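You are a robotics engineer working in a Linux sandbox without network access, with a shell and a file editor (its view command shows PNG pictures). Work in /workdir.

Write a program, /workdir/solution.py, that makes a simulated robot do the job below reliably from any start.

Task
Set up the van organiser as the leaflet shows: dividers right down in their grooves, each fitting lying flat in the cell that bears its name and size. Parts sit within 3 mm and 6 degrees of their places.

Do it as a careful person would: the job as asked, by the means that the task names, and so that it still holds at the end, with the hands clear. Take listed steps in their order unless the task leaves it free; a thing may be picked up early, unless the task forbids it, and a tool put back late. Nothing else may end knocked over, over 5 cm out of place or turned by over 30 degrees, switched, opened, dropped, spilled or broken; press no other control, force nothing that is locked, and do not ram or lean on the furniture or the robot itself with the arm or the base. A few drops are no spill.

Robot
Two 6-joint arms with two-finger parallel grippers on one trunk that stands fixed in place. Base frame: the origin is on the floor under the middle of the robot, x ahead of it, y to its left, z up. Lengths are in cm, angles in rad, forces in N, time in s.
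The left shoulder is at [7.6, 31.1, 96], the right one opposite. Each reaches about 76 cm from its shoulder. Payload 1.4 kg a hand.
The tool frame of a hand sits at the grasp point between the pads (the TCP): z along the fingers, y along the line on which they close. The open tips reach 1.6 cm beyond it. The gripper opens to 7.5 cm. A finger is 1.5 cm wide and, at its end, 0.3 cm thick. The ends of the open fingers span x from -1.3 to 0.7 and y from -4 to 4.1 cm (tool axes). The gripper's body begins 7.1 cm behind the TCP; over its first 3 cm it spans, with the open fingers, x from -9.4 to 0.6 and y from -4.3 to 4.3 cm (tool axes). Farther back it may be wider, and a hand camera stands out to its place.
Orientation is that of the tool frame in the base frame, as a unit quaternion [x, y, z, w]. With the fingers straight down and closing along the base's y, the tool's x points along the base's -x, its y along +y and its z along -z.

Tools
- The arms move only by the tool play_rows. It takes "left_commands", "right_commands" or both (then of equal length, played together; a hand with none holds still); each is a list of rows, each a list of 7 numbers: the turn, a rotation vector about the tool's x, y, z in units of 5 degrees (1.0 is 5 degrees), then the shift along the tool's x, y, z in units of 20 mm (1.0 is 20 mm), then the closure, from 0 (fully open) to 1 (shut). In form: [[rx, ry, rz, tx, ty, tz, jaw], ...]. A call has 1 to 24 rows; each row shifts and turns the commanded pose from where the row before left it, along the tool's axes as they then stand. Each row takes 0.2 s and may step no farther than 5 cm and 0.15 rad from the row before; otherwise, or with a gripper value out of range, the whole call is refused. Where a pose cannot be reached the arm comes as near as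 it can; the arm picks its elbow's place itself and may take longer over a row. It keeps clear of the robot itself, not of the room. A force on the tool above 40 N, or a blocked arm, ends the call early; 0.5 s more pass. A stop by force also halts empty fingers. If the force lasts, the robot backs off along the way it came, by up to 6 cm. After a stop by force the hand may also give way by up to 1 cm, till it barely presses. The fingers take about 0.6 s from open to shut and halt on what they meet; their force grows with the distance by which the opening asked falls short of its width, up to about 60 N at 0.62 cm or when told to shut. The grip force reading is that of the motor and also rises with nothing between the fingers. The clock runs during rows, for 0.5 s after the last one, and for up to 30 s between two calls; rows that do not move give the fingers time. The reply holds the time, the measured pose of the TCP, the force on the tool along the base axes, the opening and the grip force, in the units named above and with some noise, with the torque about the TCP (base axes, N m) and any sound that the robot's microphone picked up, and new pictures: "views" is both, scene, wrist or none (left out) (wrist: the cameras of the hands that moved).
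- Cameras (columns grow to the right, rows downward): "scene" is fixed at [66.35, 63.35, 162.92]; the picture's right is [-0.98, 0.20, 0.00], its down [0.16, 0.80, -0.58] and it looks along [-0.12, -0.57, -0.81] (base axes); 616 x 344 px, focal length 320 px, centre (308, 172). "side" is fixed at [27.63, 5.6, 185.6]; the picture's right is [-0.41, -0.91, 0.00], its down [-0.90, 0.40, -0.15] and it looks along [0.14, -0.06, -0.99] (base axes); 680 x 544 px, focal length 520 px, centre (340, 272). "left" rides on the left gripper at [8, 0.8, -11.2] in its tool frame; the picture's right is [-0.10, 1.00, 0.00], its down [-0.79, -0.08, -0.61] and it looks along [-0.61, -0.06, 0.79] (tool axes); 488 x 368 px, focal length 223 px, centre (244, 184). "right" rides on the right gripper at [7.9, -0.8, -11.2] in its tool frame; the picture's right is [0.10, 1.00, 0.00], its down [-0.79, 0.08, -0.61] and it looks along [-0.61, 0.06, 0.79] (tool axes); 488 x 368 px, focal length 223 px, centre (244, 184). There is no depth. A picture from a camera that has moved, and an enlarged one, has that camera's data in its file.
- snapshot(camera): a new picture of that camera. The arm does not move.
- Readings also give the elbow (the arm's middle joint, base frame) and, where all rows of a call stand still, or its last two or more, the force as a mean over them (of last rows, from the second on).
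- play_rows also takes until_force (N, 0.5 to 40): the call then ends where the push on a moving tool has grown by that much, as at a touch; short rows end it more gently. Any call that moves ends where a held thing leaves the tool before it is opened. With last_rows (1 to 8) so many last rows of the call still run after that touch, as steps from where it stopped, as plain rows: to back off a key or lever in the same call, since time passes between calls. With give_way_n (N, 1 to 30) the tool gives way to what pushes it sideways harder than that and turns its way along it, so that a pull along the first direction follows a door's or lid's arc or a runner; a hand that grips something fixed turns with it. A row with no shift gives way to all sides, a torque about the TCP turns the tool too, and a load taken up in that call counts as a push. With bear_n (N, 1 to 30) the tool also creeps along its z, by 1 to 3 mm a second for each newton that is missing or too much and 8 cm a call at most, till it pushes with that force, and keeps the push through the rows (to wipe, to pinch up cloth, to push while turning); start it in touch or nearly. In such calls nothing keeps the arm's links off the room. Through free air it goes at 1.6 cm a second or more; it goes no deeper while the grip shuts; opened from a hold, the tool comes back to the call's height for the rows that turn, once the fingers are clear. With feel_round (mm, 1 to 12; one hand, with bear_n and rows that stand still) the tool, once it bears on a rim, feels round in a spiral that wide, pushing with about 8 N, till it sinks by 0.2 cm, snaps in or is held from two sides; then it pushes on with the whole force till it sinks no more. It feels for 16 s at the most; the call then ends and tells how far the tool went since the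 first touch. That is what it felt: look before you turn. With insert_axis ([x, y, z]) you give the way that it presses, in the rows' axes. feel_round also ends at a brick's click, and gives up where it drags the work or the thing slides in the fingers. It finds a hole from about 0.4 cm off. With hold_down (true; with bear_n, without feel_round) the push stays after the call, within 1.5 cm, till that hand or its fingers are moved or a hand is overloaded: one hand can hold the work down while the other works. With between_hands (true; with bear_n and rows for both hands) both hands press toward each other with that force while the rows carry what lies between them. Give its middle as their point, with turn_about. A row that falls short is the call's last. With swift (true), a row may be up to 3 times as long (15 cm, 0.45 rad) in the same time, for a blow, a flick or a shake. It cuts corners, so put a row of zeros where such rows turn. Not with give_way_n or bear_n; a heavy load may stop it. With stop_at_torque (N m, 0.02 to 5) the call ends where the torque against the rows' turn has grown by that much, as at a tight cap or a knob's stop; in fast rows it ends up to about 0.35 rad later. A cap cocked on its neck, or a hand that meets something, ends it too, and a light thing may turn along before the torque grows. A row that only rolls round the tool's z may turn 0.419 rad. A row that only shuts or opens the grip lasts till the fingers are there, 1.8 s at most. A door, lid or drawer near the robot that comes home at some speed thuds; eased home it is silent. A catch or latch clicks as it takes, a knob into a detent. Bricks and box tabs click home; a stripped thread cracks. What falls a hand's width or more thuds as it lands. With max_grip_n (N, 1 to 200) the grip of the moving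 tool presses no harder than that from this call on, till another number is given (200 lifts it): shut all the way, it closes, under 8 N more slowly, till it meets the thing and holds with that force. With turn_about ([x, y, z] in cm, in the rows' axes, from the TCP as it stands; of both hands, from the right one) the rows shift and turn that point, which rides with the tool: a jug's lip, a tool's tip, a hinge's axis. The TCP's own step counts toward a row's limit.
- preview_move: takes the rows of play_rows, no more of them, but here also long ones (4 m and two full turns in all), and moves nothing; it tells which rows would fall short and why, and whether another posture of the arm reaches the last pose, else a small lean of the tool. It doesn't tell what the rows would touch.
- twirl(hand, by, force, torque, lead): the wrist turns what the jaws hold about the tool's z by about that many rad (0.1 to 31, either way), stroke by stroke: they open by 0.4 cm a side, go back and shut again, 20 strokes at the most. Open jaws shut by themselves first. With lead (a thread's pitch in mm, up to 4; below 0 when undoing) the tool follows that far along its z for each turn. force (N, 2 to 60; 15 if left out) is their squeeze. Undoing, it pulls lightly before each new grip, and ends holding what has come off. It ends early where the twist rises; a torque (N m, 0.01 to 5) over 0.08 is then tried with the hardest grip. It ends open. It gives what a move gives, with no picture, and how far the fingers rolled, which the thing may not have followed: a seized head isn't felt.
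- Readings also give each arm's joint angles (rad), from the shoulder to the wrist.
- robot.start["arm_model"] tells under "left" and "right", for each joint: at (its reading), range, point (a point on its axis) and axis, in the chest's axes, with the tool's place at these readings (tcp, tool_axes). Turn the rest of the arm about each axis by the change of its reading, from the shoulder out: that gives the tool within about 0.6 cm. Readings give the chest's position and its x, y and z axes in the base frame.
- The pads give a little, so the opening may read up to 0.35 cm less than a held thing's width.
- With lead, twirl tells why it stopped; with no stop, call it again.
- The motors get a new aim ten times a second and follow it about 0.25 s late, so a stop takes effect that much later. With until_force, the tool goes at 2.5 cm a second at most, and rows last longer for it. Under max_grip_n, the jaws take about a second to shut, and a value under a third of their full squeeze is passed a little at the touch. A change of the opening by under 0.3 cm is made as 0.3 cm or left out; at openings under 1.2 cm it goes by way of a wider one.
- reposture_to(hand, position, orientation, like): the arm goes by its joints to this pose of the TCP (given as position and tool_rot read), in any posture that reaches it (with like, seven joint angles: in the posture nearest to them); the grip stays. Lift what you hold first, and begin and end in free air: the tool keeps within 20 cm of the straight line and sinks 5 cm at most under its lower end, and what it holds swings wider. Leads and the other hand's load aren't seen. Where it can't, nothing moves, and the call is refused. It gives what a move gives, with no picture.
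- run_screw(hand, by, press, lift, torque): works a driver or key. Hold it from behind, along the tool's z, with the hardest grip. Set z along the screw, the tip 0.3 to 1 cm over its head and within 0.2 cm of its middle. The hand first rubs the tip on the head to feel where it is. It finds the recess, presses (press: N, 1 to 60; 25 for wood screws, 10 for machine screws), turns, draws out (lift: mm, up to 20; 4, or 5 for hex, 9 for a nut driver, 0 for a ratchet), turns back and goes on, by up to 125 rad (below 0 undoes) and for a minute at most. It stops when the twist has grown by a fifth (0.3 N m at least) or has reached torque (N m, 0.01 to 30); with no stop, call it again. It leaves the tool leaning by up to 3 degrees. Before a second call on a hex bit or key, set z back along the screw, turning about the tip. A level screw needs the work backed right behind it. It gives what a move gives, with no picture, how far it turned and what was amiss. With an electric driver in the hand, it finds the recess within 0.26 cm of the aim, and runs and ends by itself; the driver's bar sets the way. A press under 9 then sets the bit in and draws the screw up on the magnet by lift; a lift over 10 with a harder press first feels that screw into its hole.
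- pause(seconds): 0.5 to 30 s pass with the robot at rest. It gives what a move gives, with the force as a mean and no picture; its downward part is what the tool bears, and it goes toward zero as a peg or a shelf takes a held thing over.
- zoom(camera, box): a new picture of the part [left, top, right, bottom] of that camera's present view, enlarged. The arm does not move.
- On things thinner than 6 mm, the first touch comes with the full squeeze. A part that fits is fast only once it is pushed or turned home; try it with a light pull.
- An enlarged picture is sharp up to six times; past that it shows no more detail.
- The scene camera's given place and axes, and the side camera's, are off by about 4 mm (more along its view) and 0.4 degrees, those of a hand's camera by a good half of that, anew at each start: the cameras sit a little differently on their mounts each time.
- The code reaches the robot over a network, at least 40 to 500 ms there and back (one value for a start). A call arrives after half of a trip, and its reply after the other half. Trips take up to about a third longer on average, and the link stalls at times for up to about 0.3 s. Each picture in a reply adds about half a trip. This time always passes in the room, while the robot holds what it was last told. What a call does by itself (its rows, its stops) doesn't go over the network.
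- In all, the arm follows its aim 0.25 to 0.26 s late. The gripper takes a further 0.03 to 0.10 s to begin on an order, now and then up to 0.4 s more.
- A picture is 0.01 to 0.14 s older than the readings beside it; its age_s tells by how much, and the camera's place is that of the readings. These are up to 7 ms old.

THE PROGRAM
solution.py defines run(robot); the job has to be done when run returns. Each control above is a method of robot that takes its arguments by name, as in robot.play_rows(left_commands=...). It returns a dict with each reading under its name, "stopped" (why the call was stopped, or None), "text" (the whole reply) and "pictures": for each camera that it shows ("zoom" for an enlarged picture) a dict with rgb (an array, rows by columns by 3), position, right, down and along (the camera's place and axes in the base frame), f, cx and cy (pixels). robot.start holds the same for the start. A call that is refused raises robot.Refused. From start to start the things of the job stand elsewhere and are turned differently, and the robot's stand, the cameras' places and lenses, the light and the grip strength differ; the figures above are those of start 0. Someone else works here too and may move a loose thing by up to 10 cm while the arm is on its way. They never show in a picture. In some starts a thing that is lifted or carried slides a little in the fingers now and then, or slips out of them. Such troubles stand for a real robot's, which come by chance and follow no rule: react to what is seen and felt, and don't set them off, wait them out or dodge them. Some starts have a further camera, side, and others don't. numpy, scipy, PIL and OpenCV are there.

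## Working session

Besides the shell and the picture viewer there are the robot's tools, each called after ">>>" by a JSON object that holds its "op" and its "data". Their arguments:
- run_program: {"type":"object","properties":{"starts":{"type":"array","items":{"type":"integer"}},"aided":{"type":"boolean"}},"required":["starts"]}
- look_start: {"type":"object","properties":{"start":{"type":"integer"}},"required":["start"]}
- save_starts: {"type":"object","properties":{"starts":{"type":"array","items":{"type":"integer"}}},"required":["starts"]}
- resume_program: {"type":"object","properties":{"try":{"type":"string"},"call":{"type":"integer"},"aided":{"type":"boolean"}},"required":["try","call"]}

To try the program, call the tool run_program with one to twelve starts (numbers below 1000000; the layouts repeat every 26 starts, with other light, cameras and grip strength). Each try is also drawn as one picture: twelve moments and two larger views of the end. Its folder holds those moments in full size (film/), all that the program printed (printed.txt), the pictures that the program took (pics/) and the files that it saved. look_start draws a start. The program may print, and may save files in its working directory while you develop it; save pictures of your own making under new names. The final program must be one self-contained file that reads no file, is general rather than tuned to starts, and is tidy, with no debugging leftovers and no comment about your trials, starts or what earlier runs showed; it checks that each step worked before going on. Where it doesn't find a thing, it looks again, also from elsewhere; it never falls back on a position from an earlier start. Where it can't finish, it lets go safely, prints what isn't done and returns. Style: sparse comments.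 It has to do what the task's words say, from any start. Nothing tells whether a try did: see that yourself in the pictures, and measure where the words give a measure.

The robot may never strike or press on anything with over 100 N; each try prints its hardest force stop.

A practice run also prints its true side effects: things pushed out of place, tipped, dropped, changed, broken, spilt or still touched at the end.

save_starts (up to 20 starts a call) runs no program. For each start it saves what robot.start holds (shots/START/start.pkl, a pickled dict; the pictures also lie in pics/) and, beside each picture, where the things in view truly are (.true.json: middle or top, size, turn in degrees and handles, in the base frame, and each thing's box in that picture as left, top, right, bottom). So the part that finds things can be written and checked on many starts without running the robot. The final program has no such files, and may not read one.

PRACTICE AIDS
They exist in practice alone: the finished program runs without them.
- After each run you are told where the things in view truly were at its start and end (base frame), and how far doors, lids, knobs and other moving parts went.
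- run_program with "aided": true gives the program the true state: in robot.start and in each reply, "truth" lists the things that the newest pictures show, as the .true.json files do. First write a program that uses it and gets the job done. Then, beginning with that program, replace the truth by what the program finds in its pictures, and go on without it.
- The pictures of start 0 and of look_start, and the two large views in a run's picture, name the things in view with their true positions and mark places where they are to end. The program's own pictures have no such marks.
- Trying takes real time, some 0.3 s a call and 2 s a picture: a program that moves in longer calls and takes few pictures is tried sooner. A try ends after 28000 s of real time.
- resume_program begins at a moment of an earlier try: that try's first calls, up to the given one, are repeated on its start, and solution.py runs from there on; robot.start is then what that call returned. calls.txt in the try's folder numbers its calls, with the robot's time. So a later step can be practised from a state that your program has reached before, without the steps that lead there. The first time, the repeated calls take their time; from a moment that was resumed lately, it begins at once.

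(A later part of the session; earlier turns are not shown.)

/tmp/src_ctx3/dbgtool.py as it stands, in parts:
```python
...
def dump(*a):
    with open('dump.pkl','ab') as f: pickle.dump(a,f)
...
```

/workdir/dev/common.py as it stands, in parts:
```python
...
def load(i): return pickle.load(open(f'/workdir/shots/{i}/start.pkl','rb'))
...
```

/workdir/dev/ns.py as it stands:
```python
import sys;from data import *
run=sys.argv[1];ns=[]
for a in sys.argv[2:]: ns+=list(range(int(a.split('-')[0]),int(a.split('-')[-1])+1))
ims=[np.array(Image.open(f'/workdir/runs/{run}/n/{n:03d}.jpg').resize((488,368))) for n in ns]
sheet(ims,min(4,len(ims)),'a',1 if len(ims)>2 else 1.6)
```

View /workdir/start0/pics/000_side.png

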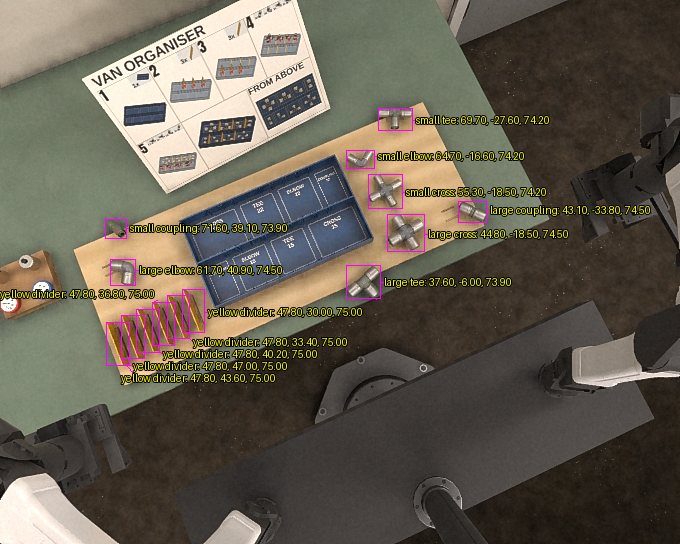

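```bash
cd /workdir; grep -v "look \|stray\|cover" runs/016_start4/log.txt | cut -c1-210 | sed -n 14,120p
```

```text
 [-10.  -41.1   1.3  -1.8  -1.4   7.1  12.6  -1.3  -1.    8.3   9.5]
 [ 16.8 -34.9   0.   -1.8  -1.4   4.7   5.1  -1.3   4.8   9.3   5. ]
 [  9.7  32.9   1.   -1.8  -1.4  -1.   -0.8  -1.3  -1.   -0.7   4.1]]
    1 inspect coupling 22 0.80 d [ 0.2 -1.3 -0.2 -2.3  0.2 -1.2] ERR [-0.5 -1.7 -0.2] yaw 0.4 tilt 0/0
    2 inspect coupling 15 0.85 d [ 0.1  1.6 -0.6 -4.2  0.3 -5.7] ERR [-0.4  1.2 -0.9] yaw 0.4 tilt 0/102
ROUND
    3 inspect divider 0.87 d [-0.8  0.6  0.5 -0.2  0.8 -0. ] ERR [-0.8  0.6  0.5] yaw -0.0 tilt 1/0
    4 inspect divider 0.87 d [-0.8  0.6  0.5 -0.2  0.8 -0. ] ERR [-0.8  0.6  0.5] yaw -0.0 tilt 1/0
    off divider [-135.58  349.8    -3.53] 0.839
PUT divider left 1.4 from [-8.6 23.1  1.8] to [-5.2  9.1  2.2] w 0.2 z [ 0.3  -0.   -0.96] 205.0
    5 home divider 0.75 d [ 1.1  0.   0.7  0.   0.1 -0. ] ERR [0.3 0.6 1.2] yaw -0.0 tilt 1/0
    6 home divider 0.71 d [-0.2  0.1 -0.1  0.2 -0.1 -0.1] ERR [0.1 0.7 1.1] yaw -0.1 tilt 1/0
    at [ 1.   0.2  0.4  0.3  0.3 -0.1]
    shut 0.13 0.2 [ 0.6  0.1  0.3  0.3  0.2 -0.1]
    7 grip divider 0.42 d [ 0.7  0.  -0.2  0.  -0.9  0. ] ERR [-1.4  1.2 -0.1] yaw -0.3 tilt 1/1 tray [-0.5  1.7] 0.1/0
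    8 grip divider 0.71 d [-0.3  0.1 -0.2  0.   0.  -0. ] ERR [-1.3  1.2  0.3] yaw 0.2 tilt 5/4 tray [-0.7  1.4] 0.1/0
    slot 0.4 [-0.8  1.1 -0.5] [-0.1 -0.1  0.3] [1.5, -1.3, 3.2] ERR [-1.   2.  -0.5] yaw -0.1 tilt 5/5 tray [-0.7  1.4] 0.1/0
    slot 0.42 [ 1.5 -0.1 -1.1] [-0.1  0.   0.1] [1.1, 0.4, -3.4] ERR [-0.9  1.   0.7] yaw 0.0 tilt 5/5 tray [-0.7  1.4] 0.1/0
    slot 1.3 [ 1.5 -0.2 -1. ] [ 0.3 -0.5 -0. ] [4.4, -1.8, 2.2] ERR [-1.6  1.  -0.6] yaw 0.1 tilt 5/6 tray [-0.7  1.4] 0.1/0
    slot 2.3 [ 1.1 -1.2  0. ] [-0.  -0.9  0.3] [-13.2, 6.4, 0.9] ERR [-1.6  0.8 -0.4] yaw -0.1 tilt 1/1 tray [-0.7  1.4] 0.1/0
    9 grip divider 0.64 d [ 2.   0.   0.2 -0.  -0.  -0. ] ERR [0.1 0.9 0.1] yaw -0.1 tilt 1/1 tray [-0.1  1. ] 0.2/0
    ends [ 0.26 -0.73 13.39  0.25 -1.24 14.83]
    10 inspect divider 0.58 d [ 1.8 -0.5  1.3 -0.4 -0.3  0.3] ERR [0.3 1.  1.3] yaw 0.3 tilt 1/0 tray [-2.   0.5] 0.0/0
    11 inspect divider 0.58 d [ 1.8 -0.5  1.3 -0.4 -0.3  0.3] ERR [0.3 1.  1.3] yaw 0.3 tilt 1/0 tray [-2.   0.5] 0.0/0
    off divider [-99.21 209.55   1.26] 0.588
PUT divider right 0.3 from [-5.1  9.   2.3] to [  4.9 -12.    2.2] w 0.2 z [ 0.56 -0.   -0.83] 270.5
    12 home divider 0.30 d [-0.   0.1 -0.   0.  -0.  -0.1] ERR [2.9 2.1 1.2] yaw 0.2 tilt 1/0 tray [0.7 1.5] 0.0/0
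TROUBLE divider the divider has gone
    13 inspect divider 0.61 d [-1.5  0.  -1.1  0.3 -0.3 -0.6] ERR [0.3 0.2 0.2] yaw -0.3 tilt 1/0 tray [-0.3 -0.2] 0.1/0
    14 inspect divider 0.61 d [-1.5  0.  -1.1  0.3 -0.3 -0.6] ERR [0.3 0.2 0.2] yaw -0.3 tilt 1/0 tray [-0.3 -0.2] 0.1/0
    off divider [-100.75  209.54    0.15] 0.716
PUT divider right 2.5 from [-5.1  8.9  2.2] to [  5.  -12.    2.2] w 0.2 z [ 0.73 -0.01 -0.69] 306.9
    15 home divider 0.88 d [-0.3  0.5 -0.7 -0.1  0.1  0.5] ERR [ 1.7  2.9 -0.5] yaw 0.2 tilt 1/0 tray [1.3 1.9] 0.1/0
    16 home divider 0.77 d [-0.   0.4 -0.1 -0.1  0.   0.1] ERR [ 1.7  3.1 -0.6] yaw 0.4 tilt 1/0 tray [1.5 1.8] 0.1/0
    at [ 0.5 -0.8 -0.2 -0.1 -0.4 -0.2]
    shut 0.17 0.2 [-0.1 -0.3 -0.  -0.2 -0.5 -0.1]
    17 grip divider 0.66 d [-2.9 -0.   1.1 -0.   0.4 -0. ] ERR [-1.2 -0.2  0.5] yaw -0.6 tilt 1/1 tray [-1.  -0.7] 0.7/1
    18 grip divider 0.67 d [ 0.5 -0.  -0.2 -0.  -0.2  0. ] ERR [-1.3  0.  -0.1] yaw -0.6 tilt 5/5 tray [-0.9 -0.5] 0.6/1
    slot 0.4 [-1.1 -0.   0.7] [-0.5  0.2  0.1] [-7.1, -3.2, 2.2] ERR [0.2 1.2 0.5] yaw -0.0 tilt 5/5 tray [-0.9 -0.5] 0.6/1
    slot 0.42 [ 0.4 -0.7  0.8] [-0.   0.   0.1] [11.6, 2.4, -3.4] ERR [-0.6  0.3  0.5] yaw -0.4 tilt 5/5 tray [-0.9 -0.5] 0.6/1
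    slot 1.3 [1.4 0.5 1.1] [-0.  -0.3  0.1] [2.2, -0.9, 4.6] ERR [-1.3  0.4 -0.6] yaw -0.4 tilt 5/6 tray [-0.9 -0.5] 0.6/1
    slot 2.3 [1.9 0.8 1.2] [ 0.5 -0.8 -0.2] [-13.2, -2.4, 4.0] ERR [-0.4 -0.2  0.7] yaw -0.6 tilt 1/1 tray [-0.9 -0.5] 0.6/1
    19 grip divider 0.67 d [-0.3 -0.   0.2 -0.   0.2  0. ] ERR [-1.2  0.3  0.8] yaw -0.6 tilt 1/1 tray [-1.2 -0.6] 0.7/1
    ends [-0.72  1.43 14.38 -0.72  1.   15.29]
    20 inspect divider 0.59 d [ 0.1 -0.5  1.3  0.1  0.7  0. ] ERR [0.3 0.1 1.3] yaw -0.3 tilt 1/0 tray [0.3 1. ] 0.7/1
    21 inspect divider 0.59 d [ 0.1 -0.5  1.3  0.1  0.7  0. ] ERR [0.3 0.1 1.3] yaw -0.3 tilt 1/0 tray [0.3 1. ] 0.7/1
    off divider [ 0.09 -0.46  1.31] 0.705
    22 inspect divider 0.74 d [-1.   1.4  1.  -0.2  0.8 -0. ] ERR [-1.   1.4  1. ] yaw -0.0 tilt 1/0
    23 inspect divider 0.74 d [-1.   1.4  1.  -0.2  0.8 -0. ] ERR [-1.   1.4  1. ] yaw -0.0 tilt 1/0
    off divider [-131.42  294.36   -2.97] 1.055
PUT divider left 2.1 from [-8.6 26.5  1.9] to [ 4.8 -2.8  2.2] w 0.2 z [ 0.71 -0.   -0.71] 402.4
    24 home divider 0.57 d [ 0.4 -0.4  1.   0.3 -0.1 -0.1] ERR [-0.6  1.   2.1] yaw -0.1 tilt 1/0
    25 home divider 0.71 d [-0.1  0.  -0.2 -0.1 -0.2  0.1] ERR [-0.7  1.   1.8] yaw -0.0 tilt 1/0
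    at [-1.3  0.5 -0.3  0.1 -0.4 -0. ]
    shut 0.13 0.2 [-0.9  0.6 -0.5  0.1 -0.4 -0. ]
    26 grip divider 0.84 d [ 3.2 -0.  -0.4  0.  -0.5  0. ] ERR [1.  0.2 0.6] yaw -0.3 tilt 1/1 tray [0.5 1.2] 0.8/1
    27 grip divider 0.78 d [ 1.  -0.  -0.6 -0.  -0.  -0. ] ERR [ 1.3  1.  -0.2] yaw 0.1 tilt 4/4 tray [1.7 0.9] 0.7/1
    slot 0.4 [ 1.  -0.3 -0.2] [ 0.2 -0.2 -0.2] [5.8, -4.2, -1.2] ERR [ 0.7  2.3 -1.1] yaw 0.7 tilt 5/5 tray [0.7 2.9] 0.7/1
    slot 0.42 [ 1.8 -1.3  3.9] [-0.   0.3  0.1] [-4.0, 5.2, -2.1] ERR [1.5 1.1 0.4] yaw -0.4 tilt 5/5 tray [1.7 2.9] 0.7/1
    slot 1.3 [ 2.  -1.5  2.6] [ 0.3 -0.3 -0.4] [10.3, -8.7, -2.1] ERR [ 0.9  1.1 -1.2] yaw -0.3 tilt 5/6 tray [1.7 2.9] 0.7/1
    slot 2.3 [ 2.  -2.2  5.2] [ 0.3 -0.8 -0.3] [-14.8, 12.5, 1.4] ERR [ 1.3  1.4 -0.3] yaw -0.3 tilt 1/1 tray [1.7 3.9] 0.7/1
    28 grip divider 0.88 d [-0.7 -0.  -0.3 -0.   0.  -0. ] ERR [ 0.5  1.1 -0.1] yaw -0.3 tilt 1/1 tray [1.3 0.9] 0.7/1
    ends [-0.44  0.43 18.31 -0.45  0.4  19.51]
    29 inspect divider 0.76 d [-0.   0.4  0.4  2.8  0.2  0.3] ERR [-0.6  0.8  0.4] yaw -0.1 tilt 3/0 tray [0.6 0.8] 0.6/1
    30 inspect divider 0.76 d [-0.   0.4  0.4  2.8  0.2  0.3] ERR [-0.6  0.8  0.4] yaw -0.1 tilt 3/0 tray [0.6 0.8] 0.6/1
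    off divider [-0.01  0.44  0.36] 2.87
    31 inspect divider 0.00 d [0. 0. 0. 0. 0. 0.] ERR [-32.6 -27.4 112.6] yaw -82.4 tilt 88/0
    32 inspect divider 0.00 d [0. 0. 0. 0. 0. 0.] ERR [-32.6 -27.4 112.6] yaw -82.4 tilt 88/0
    33 inspect divider 0.62 d [ 4.5  1.6 -0.  10.5 -0.5  0.3] ERR [-0.6  1.   1.3] yaw -0.2 tilt 0/0
    34 inspect divider 0.62 d [ 4.5  1.6 -0.  10.5 -0.5  0.3] ERR [-0.6  1.   1.3] yaw -0.2 tilt 0/0
    off divider [ 128.45 -277.44   -2.67] 1.143
PUT divider left 0.4 from [-8.6 33.3  1.9] to [4.7 5.8 2.2] w 0.2 z [ 0.62  0.   -0.79] 698.1
    35 home divider 0.72 d [-0.2  0.6 -0.2  0.5 -0.5  0.1] ERR [-0.4  0.4  1.1] yaw -0.1 tilt 0/0
    36 home divider 0.73 d [-0.1 -0.1  0.3 -0.   0.1 -0. ] ERR [-0.3  0.5  1.4] yaw -0.2 tilt 0/0
    at [ 0.1 -0.6 -0.2  0.2 -0.3 -0.1]
    shut 0.13 0.2 [-0.4  0.  -0.1  0.2 -0.5 -0.2]
    37 grip divider 0.65 d [-1.3 -0.  -0.1 -0.   0.3  0. ] ERR [-0.4  0.   0.2] yaw 0.0 tilt 1/1 tray [0.6 1.5] 0.7/1
    38 grip divider 0.65 d [-0.4 -0.   0.4 -0.   0.1  0. ] ERR [-0.2  0.7  0.4] yaw -0.2 tilt 4/4 tray [-0.1  1.5] 0.8/1
    slot 0.4 [-0.3 -0.3  0.8] [ 0.1  0.3 -0.1] [-0.3, 1.3, 3.3] ERR [-0.4  1.  -0.5] yaw -0.2 tilt 5/5 tray [-0.1  2.5] 0.8/1
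    slot 0.42 [ 0.5 -0.9  2.6] [-0.3  0.5  0.4] [9.4, -5.7, -0.4] ERR [0.2 0.  1. ] yaw -0.3 tilt 5/4 tray [-0.1  2.5] 0.8/1
    slot 1.3 [ 1.6 -1.   2.4] [ 0.1 -0.4 -0.2] [0.8, -1.5, 1.8] ERR [-0.5  1.4 -0.3] yaw -0.1 tilt 5/5 tray [-0.1  2.5] 0.8/1
    slot 2.3 [ 1.9 -1.6  2.9] [ 0.  -0.5 -0.2] [-14.1, 8.7, 1.0] ERR [0.3 0.8 0.2] yaw -0.0 tilt 1/0 tray [-0.1  2.5] 0.8/1
    39 grip divider 0.63 d [ 0.9 -0.  -0.2 -0.  -0.2  0. ] ERR [-0.4  0.3 -0.1] yaw -0.0 tilt 0/0 tray [-0.1  0.8] 0.8/1
    ends [ 0.8   0.52 15.62  0.8   0.24 16.23]
    40 inspect divider 0.67 d [-0.8  0.   0.   0.4 -0.2 -0.1] ERR [-0.   0.6  0. ] yaw -0.3 tilt 0/0 tray [-0.5 -0.1] 0.8/1
    41 inspect divider 0.67 d [-0.8  0.   0.   0.4 -0.2 -0.1] ERR [-0.   0.6  0. ] yaw -0.3 tilt 0/0 tray [-0.5 -0.1] 0.8/1
    off divider [-0.79  0.02  0.04] 0.467
    42 inspect divider 0.00 d [0. 0. 0. 0. 0. 0.] ERR [-17.8 -47.4 103.6] yaw 83.2 tilt 86/0
    43 inspect divider 0.00 d [0. 0. 0. 0. 0. 0.] ERR [-17.8 -47.4 103.6] yaw 83.2 tilt 86/0
    44 inspect divider 0.03 d [-0.1  0.8  1.   1.6  3.9  1. ] ERR [2.1 8.7 7. ] yaw 20.4 tilt 75/0 tray [-0.9 -0.8] 0.8/1
    45 inspect divider 0.03 d [-0.1  0.8  1.   1.6  3.9  1. ] ERR [2.1 8.7 7. ] yaw 20.4 tilt 75/0 tray [-0.9 -0.8] 0.8/1
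    46 inspect divider 0.25 d [-2.3 -0.  -8.3 -0.6 -0.2  5.7] ERR [-11.6  -1.8   1.1] yaw 13.5 tilt 54/0 tray [0.4 0.6] 0.8/1
    47 inspect divider 0.25 d [-2.3 -0.  -8.3 -0.6 -0.2  5.7] ERR [-11.6  -1.8   1.1] yaw 13.5 tilt 54/0 tray [0.4 0.6] 0.8/1
    48 inspect divider 0.62 d [ 1.5 -0.8 -0.7  1.5  0.4 -1.2] ERR [-0.3  0.6  1.5] yaw 0.1 tilt 0/0
    49 inspect divider 0.62 d [ 1.5 -0.8 -0.7  1.5  0.4 -1.2] ERR [-0.3  0.6  1.5] yaw 0.1 tilt 0/0
    off divider [-28.28 341.7   -2.51] 0.693
PUT divider left 0.2 from [-8.5 36.7  1.9] to [-5.3  2.5  2.2] w 0.2 z [ 0.44 -0.   -0.9 ] 1069.9
    50 home divider 0.59 d [-0.   0.5 -0.3 -0.1  0.2 -0.2] ERR [-0.4  1.1  1.2] yaw -0.1 tilt 0/0
    51 home divider 0.72 d [ 0.  -0.2 -0.3 -0.1  0.3  0.1] ERR [-0.4  0.9  0.8] yaw -0.1 tilt 1/0
    at [-0.3 -0.1 -0.8  0.1  0.1 -0.1]
    shut 0.13 0.2 [-0.4 -0.1 -0.3  0.1 -0.1 -0. ]
    52 grip divider 0.79 d [ 1.2  0.1 -0.1  0.  -0.8  0. ] ERR [0.3 0.8 0.1] yaw -0.2 tilt 1/0 tray [-0.1  1. ] 0.9/1
    53 grip divider 0.85 d [-0.   0.  -0.3  0.   0.2  0. ] ERR [0.6 0.9 0.4] yaw 0.2 tilt 4/4 tray [-0.   0.5] 0.9/1
    slot 0.4 [-1.  -0.  -0.5] [ 0.2  0.1 -0.1] [3.4, -1.6, 2.4] ERR [-0.7  0.7 -1.6] yaw -0.1 tilt 5/5 tray [-0.   0.5] 0.9/1
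    slot 0.42 [ 1.   0.1 -0.8] [-0.  -0.5  0.2] [4.3, -2.2, -3.6] ERR [-0.1  0.6 -0.6] yaw -0.2 tilt 5/5 tray [-0.   0.5] 0.9/1
    slot 1.3 [ 1.6 -0.3  5.2] [ 0.1 -0.6  0.1] [1.1, -0.8, 3.8] ERR [-0.2  0.2 -1.4] yaw -0.2 tilt 6/6 tray [-0.   0.5] 0.9/1
    slot 2.3 [ 2.3 -0.4  3. ] [-0.2 -0.7  0. ] [-11.9, 9.3, 0.2] ERR [1.  0.3 0.4] yaw -0.0 tilt 1/0 tray [-0.   0.5] 0.9/1
```

```bash
cd /workdir/dev; python3 ns.py 016_start4 3 7 10 11 12 20 24 33 34 37 48 50
```

```text
(no output)
```

View /workdir/view/a.png

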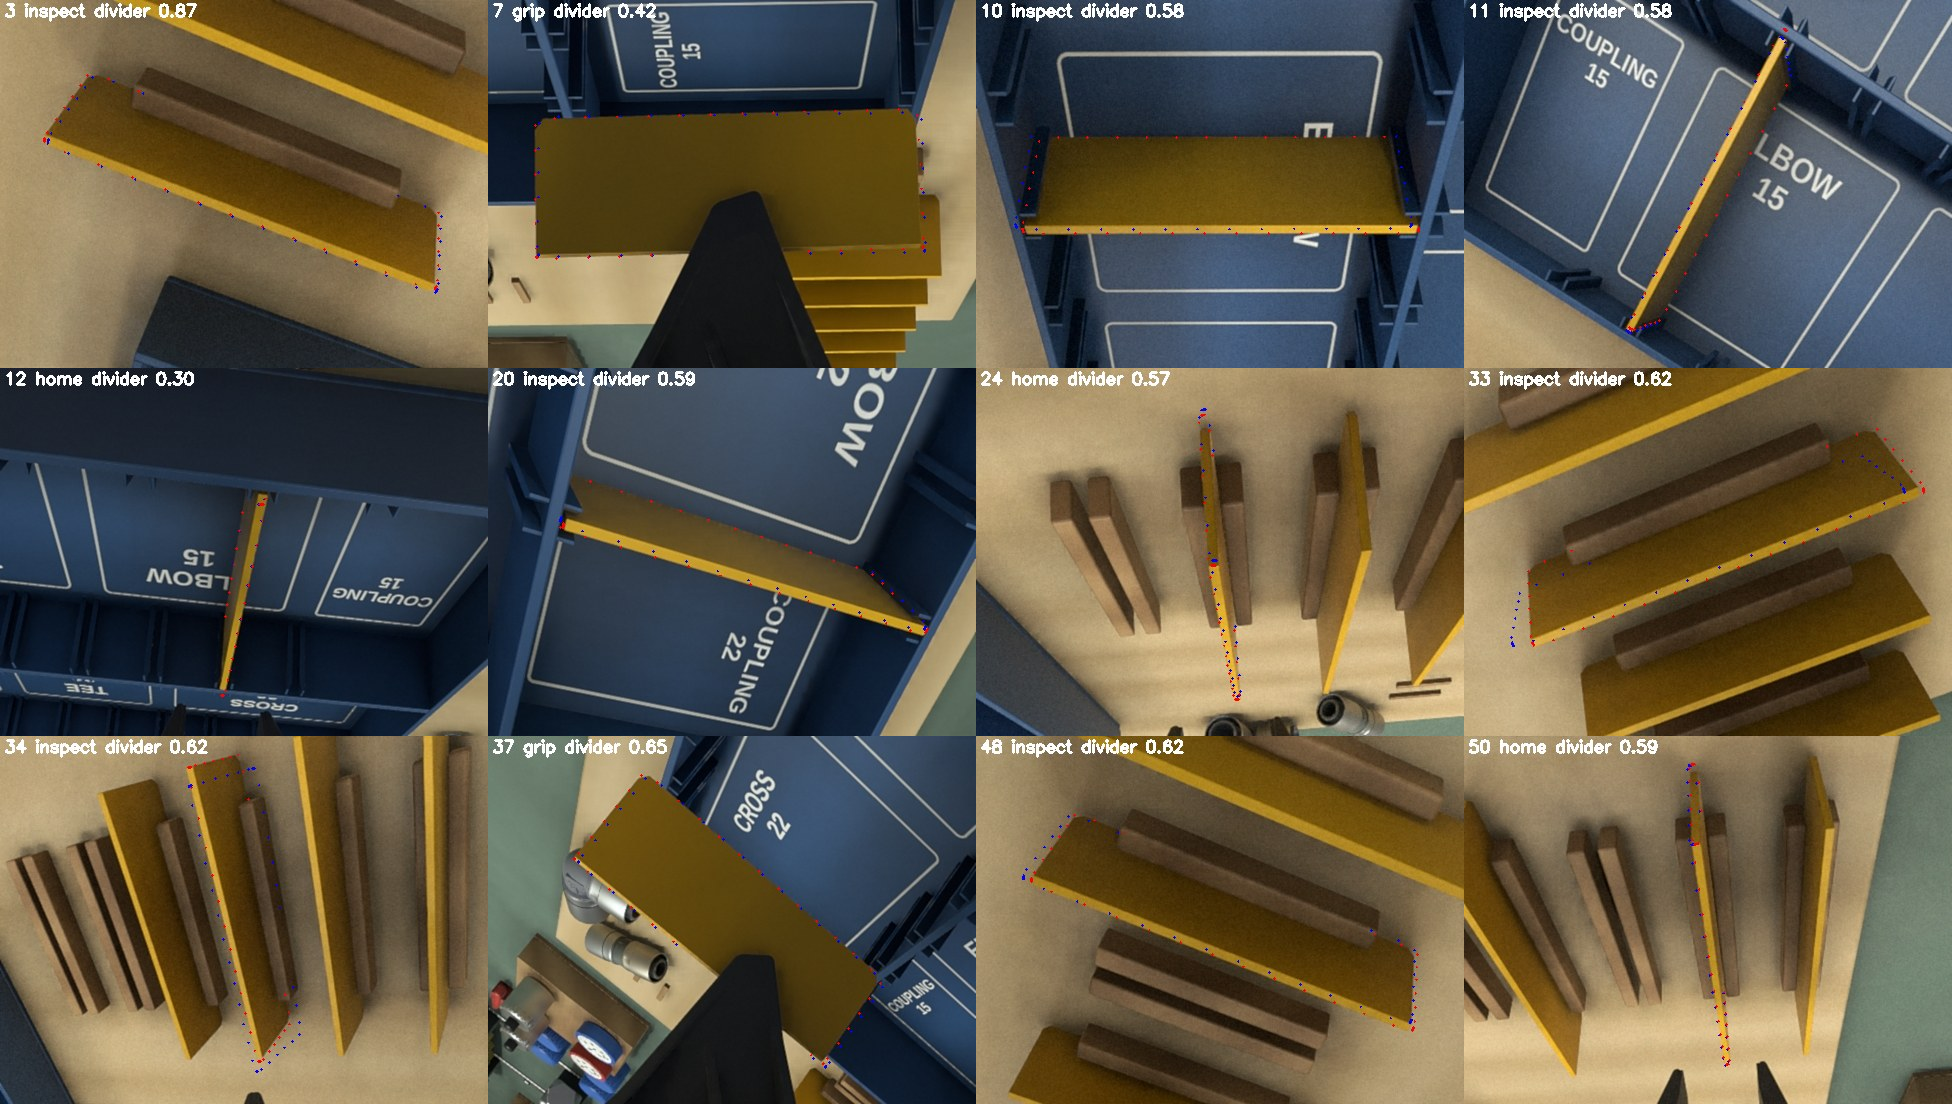

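```bash
cd /workdir; for r in 014_start4 014_start9 016_start4; do echo $r; grep -c "look" runs/$r/log.txt; grep "no tray" runs/$r/log.txt | awk '{print $5,$6,$7,$8,$9}' | sort | uniq -c | sort -k1nr | head -30 | tr '\n' ';'; echo; done; grep -h -B12 "met something" runs/016_start*/log.txt | cut -c1-200 | head -40; grep -h "STOP" runs/016_start*/log.txt | cut -c1-260 | head
```

```text
014_start4
69

014_start9
73

016_start4
590
    124     ;      1 [ 0 0 0 117];      1 [ 0 0 0 128];      1 [ 0 0 101 130];      1 [ 0 0 102 125];      1 [ 0 0 121 185];      1 [ 0 0 14 124];      1 [ 0 0 54 139];      1 [ 0 0 59 179];      1 [ 0 0 92 165];      1 [ 0 12 7 43];      1 [ 0 13 3 77];      1 [ 0 24 37 112];      1 [ 0 3 0 42];      1 [ 0 3 0 43];      1 [ 0 37 0 72];      1 [ 0 45 0 132];      1 [ 0 47 0 137];      1 [ 0 48 0 135];      1 [ 0 5 6 71];      1 [ 0 52 0 132];      1 [ 0 62 0 102];      1 [ 0 69 0 166];      1 [ 0 7 0 59];      1 [ 0 70 0 151];      1 [ 0 70 0 153];      1 [ 0 72 0 154];      1 [ 0 76 0 161];      1 [ 0 78 0 164];      1 [ 0 95 0 153];
TROUBLE tee 22 the tee 22 has gone
      look right no tray [ 44 166  44 247]
      look right no tray [  5 160   6 263]
    143 inspect tee 22 0.65 d [-0.4 -1.1 -0.4 -0.2 -2.6  0.5] ERR [ 2.5  0.9 -0.6] yaw -0.3 tilt 0/0 tray [ 78.  -55.4] 2.3/-1
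    144 inspect tee 22 0.65 d [-0.4 -1.1 -0.4 -0.2 -2.6  0.5] ERR [ 2.5  0.9 -0.6] yaw -0.3 tilt 0/0 tray [ 78.  -55.4] 2.3/-1
    off tee 22 [ 7.57 -1.09 -4.61] 2.656
PUT tee 22 left 4.6 from [3.5 1.1 1.2] to [2.8 1.1 1.7] w 2.596 z [ 0.73 -0.02 -0.69] 2828.9
      look left no tray [  6  63   6 139]
    145 home tee 22 0.65 d [ 0.7 -1.1 -0.8 -0.1  1.4 -0.9] ERR [ 3.1 -0.4 -1.7] yaw -1.2 tilt 1/0 tray [ 78.  -55.4] 2.3/-1
      look left no tray [ 0  5  6 71]
    146 home tee 22 0.47 d [ 1.1  3.4 -0.3 -0.3 -0.7 -3.8] ERR [ 4.3  2.2 -1.9] yaw -5.1 tilt 1/0 tray [ 78.  -55.4] 2.3/-1
    at [-15.3  -5.4  -6.8   1.2  -2.4  -0.8]
TROUBLE tee 22 the hand met something
      look left no tray [ 24 196  24 299]
      look left no tray [ 43 326  43 446]
    147 inspect tee 22 0.56 d [-4.4 -1.4  1.9 -2.8 -0.1  0.8] ERR [-0.2  1.4  0.1] yaw -4.2 tilt 3/0 tray [ 78.  -55.4] 2.3/-1
    148 inspect tee 22 0.56 d [-4.4 -1.4  1.9 -2.8 -0.1  0.8] ERR [-0.2  1.4  0.1] yaw -4.2 tilt 3/0 tray [ 78.  -55.4] 2.3/-1
    off tee 22 [ 4.94 -0.5  -3.89] 7.357
PUT tee 22 right 6.3 from [3.3 1.2 1.3] to [2.8 1.1 1.7] w 2.596 z [ 0.15  0.57 -0.81] 2871.0
      look right no tray [ 47 250  48 348]
    149 home tee 22 0.68 d [ 0.   0.4 -0.8  1.7  0.2  3.9] ERR [-0.1  2.6 -0.8] yaw -0.3 tilt 2/0 tray [ 78.  -55.4] 2.3/-1
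      look right no tray [ 31 217  34 303]
    150 home tee 22 0.71 d [-0.2 -0.9 -2.1  0.1  0.   0.1] ERR [-0.4  1.7 -2.9] yaw -0.2 tilt 2/0 tray [ 76.  -55.4] 2.3/-1
    at [-21.6 -11.8 -19.9   1.9  -3.3  -1.1]
TROUBLE tee 22 the hand met something
--
    down [-1.6 -9.   5.4 -2.5  1.8 -0.1] [11.8, -3.5, 7.2]
      look left no tray [ 51 403  54 458]
MOVED van organiser [-7.5  5.2  2. ] -> [-9.4  5.2  2. ] 0 -90.0
MOVED large cross [-2.5 18.2  1.7] -> [-4.  18.2  1.7] 0 -177.0
    165 inspect elbow 22 0.95 d [-1.1 -6.1 -1.2  1.   0.1 -2.5] ERR [-1.5  0.2 -1.5] yaw -0.5 tilt 1/0 tray [ 85.  -57.4] 2.3/0
    off elbow 22 [-95.14 146.43  -1.48] 70.191
PUT elbow 22 right 1.9 from [-7.3  5.6  1.6] to [ 3.1 -6.6  1.7] w 2.596 z [ 0.14  0.5  -0.85] 3247.3
      look right no tray [ 17 154  19 238]
    166 home elbow 22 0.69 d [ 1.7 -0.1  0.1 -1.1 -0.7  0.5] ERR [-1.   1.8 -1. ] yaw -0.0 tilt 1/0 tray [ 85.  -57.4] 2.3/0
      look right no tray [ 27 158  28 231]
    167 home elbow 22 0.70 d [ 0.5  0.6 -0.2 -0.5 -0.3  0.1] ERR [-1.4  2.5 -1. ] yaw 0.1 tilt 1/0 tray [ 85.  -57.4] 2.3/0
    at [-9.1 -5.3  0.7  0.6 -3.1 -0.8]
TROUBLE elbow 22 the hand met something
      look right no tray [ 65 188  65 267]
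STOP right None clock: 2972.8
STOP right None clock: 2984.9
STOP left stopped in row 2 (left hand): the arm was blocked (hand on something outside); the commanded pose is now the measured one clock: 3973.5
STOP left None clock: 4063.0
STOP left None clock: 4284.5
STOP left None clock: 4285.3
STOP right None clock: 4386.9
```

```bash
cd /workdir; grep -h -A25 "STOP" runs/016_start4/log.txt | cut -c1-260 | head -40; head -c 1500 runs/016_start4/calls.txt; cat runs/017_start9/printed.txt | cut -c1-300 | tail -30
```

```text
1 5.4 s play_rows
2 10.8 s play_rows
3 11.7 s play_rows
4 12.5 s play_rows
5 15.3 s play_rows
6 16.2 s play_rows
7 20.5 s play_rows
8 21.5 s play_rows
9 27.1 s play_rows
10 28.7 s play_rows
11 29.6 s play_rows
12 35.1 s play_rows
13 36.0 s play_rows
14 41.7 s play_rows
15 46.3 s play_rows
16 47.1 s play_rows
17 50.3 s play_rows
18 51.1 s play_rows
19 54.9 s play_rows
20 55.7 s play_rows
21 61.3 s play_rows
22 67.1 s play_rows
23 67.9 s play_rows
24 68.8 s play_rows
25 71.4 s play_rows
26 72.2 s play_rows
27 75.5 s play_rows
28 76.4 s play_rows
29 80.9 s play_rows
30 81.8 s play_rows
31 87.4 s play_rows
32 90.0 s play_rows
33 95.5 s play_rows
34 97.3 s play_rows
35 98.2 s play_rows
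36 101.9 s play_rows
37 102.8 s play_rows
38 105.5 s play_rows
39 106.4 s play_rows
40 112.0 s play_rows
41 114.0 s play_rows
42 114.9 s play_rows
43 119.6 s play_rows
44 120.5 s play_rows
45 126.2 s play_rows
46 128.8 s play_rows
47 129.7 s play_rows
48 134.0 s play_rows
49 134.9 s play_rows
50 138.5 s play_rows
51 139.3 s play_rows
52 142.9 s play_rows
53 143.7 s play_rows
54 146.7 s play_rows
55 147.5 s play_rows
56 151.0 s play_rows
57 151.9 s play_rows
58 156.8 s play_rows
59 157.7 s play_rows
60 172.4 s play_rows
61 174.5 s play_rows
62 178.5 s play_rows
63 179.4 s play_rows
64 179.6 s zoom
65 183.9 s play_rows
66 189.3 s play_rows
67 191.0 s play_rows
68 191.8 s play_rows
69 192.1 s zoom
70 196.6 s play_rows
71 197.4 s play_rows
72 197.7 s zoom
73 203.3 s play_rows
74 204.1 s play_rows
75 205
```

```bash
cd /workdir; for r in 016_start4 016_start9; do echo == $r; awk '/MOVED van/{exit} {print}' runs/$r/log.txt > /tmp/l.txt; wc -l /tmp/l.txt; grep -c "  look" /tmp/l.txt; grep -n "no tray \[" /tmp/l.txt | awk '{$1="";print}' | cut -c1-60 | tr '\n' ';' | cut -c1-1800; echo; done; grep -n "met something" runs/016_start*/log.txt | head -30 | cut -c1-100
```

```text
== 016_start4
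422 /tmp/l.txt
163
 look left no tray [13 14 29 58]; look left no tray [ 0 0 101 130]; look left no tray [ 0 0 102 125]; look left no tray [16 16 57 59]; look left no tray [ 17 18 105 119]; look left no tray [ 8 8 85 105]; look left no tray [ 67 140 89 162]; look right no tray [ 94 201 154 309]; look left no tray [ 18 54 93 135]; look left no tray [ 4 27 77 106]; look left no tray [ 21 46 90 117]; look left no tray [14 27 62 78];

== 016_start9
1335 /tmp/l.txt
463
 look right no tray [14 17 84 87]; look right no tray [ 0 0 51 51]; look left no tray [ 29 46 100 118]; look left no tray [18 24 57 82]; look left no tray [ 61 123 127 196]; look left no tray [11 11 68 74]; look left no tray [14 14 54 54]; look left no tray [ 61 201 137 306]; look left no tray [ 31 66 84 120]; look left no tray [ 0 0 100 125]; look left no tray [ 78 171 168 296]; look left no tray [ 22 64 111 178]; look left no tray [ 49 138 135 244]; look left no tray [21 31 34 44]; look left no tray [ 4 11 35 44]; look left no tray [ 27 38 126 166]; look left no tray [ 0 0 98 115]; look left no tray [ 0 0 55 77]; look left no tray [ 0 0 54 76]; look left no tray [ 23 46 109 137]; look left no tray [ 19 32 85 117]; look left no tray [ 75 213 205 410]; look left no tray [ 62 225 240 438]; look left no tray [ 10 60 111 163]; look left no tray [ 5 16 54 68]; look right no tray [ 11 33 70 108]; look right no tray [ 0 13 45 83]; look right no tray [21 22 64 68]; look left no tray [ 42 109 107 245]; look left no tray [ 17 45 53 161]; look left no tray [18 19 65 77]; look left no tray [ 8 8 48 48]; look left no tray [ 33 72 97 146]; look left no tray [ 4 33 29 58]; look left no tray [ 6 6 43 43]; look left no tray [ 20 24 172 194]; look left no tray [ 0 0 82 109]; look right no tray [19 19 48 51]; look right no tray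 [21 21 54 56]; look right no tray [ 6 13 67 77]; look right no tray [ 0 0 67 76]; look right no tray [ 1 4 58 62]; look right no tray [ 5 13 106 120]; look right no tray [ 0 0 60 60]; look right no tray [12 12 99 99]; look right no tray [ 0 0 78 146]; look right no tray [ 0 0 41 132]; look left no tray [ 11 115 65 231];

runs/016_start4/log.txt:1180:TROUBLE tee 22 the hand met something
runs/016_start4/log.txt:1192:TROUBLE tee 22 the hand met something
runs/016_start4/log.txt:1313:TROUBLE elbow 22 the hand met something
runs/016_start4/log.txt:1323:TROUBLE elbow 22 the hand met something
runs/016_start4/log.txt:1333:TROUBLE elbow 22 the hand met something
runs/016_start4/log.txt:1343:TROUBLE elbow 22 the hand met something
runs/016_start9/log.txt:1042:TROUBLE elbow 22 the hand met something
runs/016_start9/log.txt:1254:TROUBLE divider the hand met something
```

```bash
cd /workdir/dev; cat > ex.py <<'EOF'
import sys,pickle; sys.path[:0]=['/workdir/src','/workdir/dev']
import numpy as np
run=sys.argv[1];out=[];k=0
with open(f'/workdir/runs/{run}/dump.pkl','rb') as f:
    while True:
        try: e=pickle.load(f)
        except EOFError: break
        if e[0]=='note' and e[8]=='divider': out.append(e)
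        if e[0]=='search':
            k+=1
            if k<=4: pickle.dump(e,open(f'/tmp/search_{run}_{k}.pkl','wb'))
print(len(out),k);pickle.dump(out,open(f'/tmp/div_{run}.pkl','wb'))
EOF
python3 ex.py 016_start4; python3 ex.py 016_start9; sed -n 1025,1045p ../runs/016_start9/log.txt | cut -c1-220;  python3 - <<'EOF'
import pickle
e=pickle.load(open('/tmp/div_016_start4.pkl','rb'))[8]
print([t for t in e[5] if 'div' in t['name'] or 'van' in t['name']])
EOF
```

```text
105 33
262 89
      look right [-1.75  0.5  -0.62] [128 128 181 209]
    143 grip tee 22 0.90 d [-0.2 -0.   0.1  0.1 -0.3 -0. ] ERR [ 1.2  1.3 -0.5] yaw 0.2 tilt 0/0 tray [1.2 0.8] -0.2/0
      look right [1.12 1.36 0.58] [ 41  42  84 104]
    144 grip tee 22 0.88 d [-0.  -0.   0.2  0.1  0.2  0.1] ERR [ 1.8 -0.6 -0. ] yaw 0.2 tilt 0/0 tray [ 0.6 -0.2] -0.3/0
    down [ 0.5  0.2 -0.   0.4 -0.5  0.3] [11.9, 7.6, -0.9]
      look right [-0.32  0.38 -0.63] [270 300 341 371]
    145 inspect tee 22 0.95 d [-0.4 -0.8 -0.9 -0.1  0.6  0.1] ERR [ 0.6 -0.7 -1.1] yaw -0.0 tilt 1/0 tray [ 0.5 -0.8] -0.2/0
    off tee 22 [-0.45 -0.76 -1.07] 0.671
      look left no tray [ 8  8 48 48]
    146 inspect elbow 22 0.92 d [ 0.4  2.  -1.3  0.2  0.2 -6.4] ERR [ 1.2  0.2 -1.4] yaw 0.2 tilt 0/0
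    off elbow 22 [ -2.63 371.11  -5.37] 117.622
PUT elbow 22 left 4.5 from [ 6.6 29.8  1.2] to [-14.5  11.8   1.3] w 2.596 z [ 0.29 -0.17 -0.94] 2656.3
      look left no tray [ 33  72  97 146]
    147 home elbow 22 0.66 d [-0.2  1.9 -0.1  1.  -0.3  0. ] ERR [ 2.9 -0.6 -1.6] yaw 0.3 tilt 1/0
      look left no tray [ 4 33 29 58]
    148 home elbow 22 0.69 d [ 0.7  0.6 -1.2  0.1  0.3  0.2] ERR [ 3.2 -1.5 -2.9] yaw 0.4 tilt 1/0
    at [ 5.4 -1.4  2.4 -0.1  0.  -0.2]
TROUBLE elbow 22 the hand met something
      look left no tray [ 6  6 43 43]
    149 inspect elbow 22 0.93 d [-0.3 -2.9  0.8 -1.   0.  -0.3] ERR [ 0.7  0.2 -1.9] yaw 0.1 tilt 0/0
    off elbow 22 [ -3.09 371.13  -5.91] 117.739
[{'name': 'yellow divider', 'centre': [47.8, 37.0, 75.0], 'size': [0.2, 9.7, 3.6], 'yaw': -90.0, 'tilt': 0, 'foot_top_z': [73.2, 76.8]}, {'name': 'yellow divider', 'centre': [47.8, 33.6, 75.0], 'size': [0.2, 9.7, 3.6], 'yaw': -90.0, 'tilt': 0, 'foot_top_z': [73.2, 76.8]}, {'name': 'yellow divider', 'centre': [47.8, 30.2, 75.0], 'size': [0.2, 9.7, 3.6], 'yaw': -90.0, 'tilt': 0, 'foot_top_z': [73.2, 76.8]}, {'name': 'yellow divider', 'centre': [47.8, 26.8, 75.0], 'size': [0.2, 9.7, 3.6], 'yaw': -90.0, 'tilt': 0, 'foot_top_z': [73.2, 76.8]}, {'name': 'yellow divider', 'centre': [47.8, 23.4, 75.0], 'size': [0.2, 9.7, 3.6], 'yaw': -90.0, 'tilt': 0, 'foot_top_z': [73.2, 76.8]}, {'name': 'yellow divider', 'centre': [51.2, 5.9, 75.4], 'size': [0.2, 9.7, 3.6], 'yaw': -90.0, 'tilt': 0, 'foot_top_z': [73.6, 77.2]}, {'name': 'van organiser', 'centre': [56.3, -3.0, 75.2], 'size': [36.6, 20.5, 4.0], 'yaw': -90.0, 'tilt': 0, 'foot_top_z': [73.2, 77.2]}]
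```

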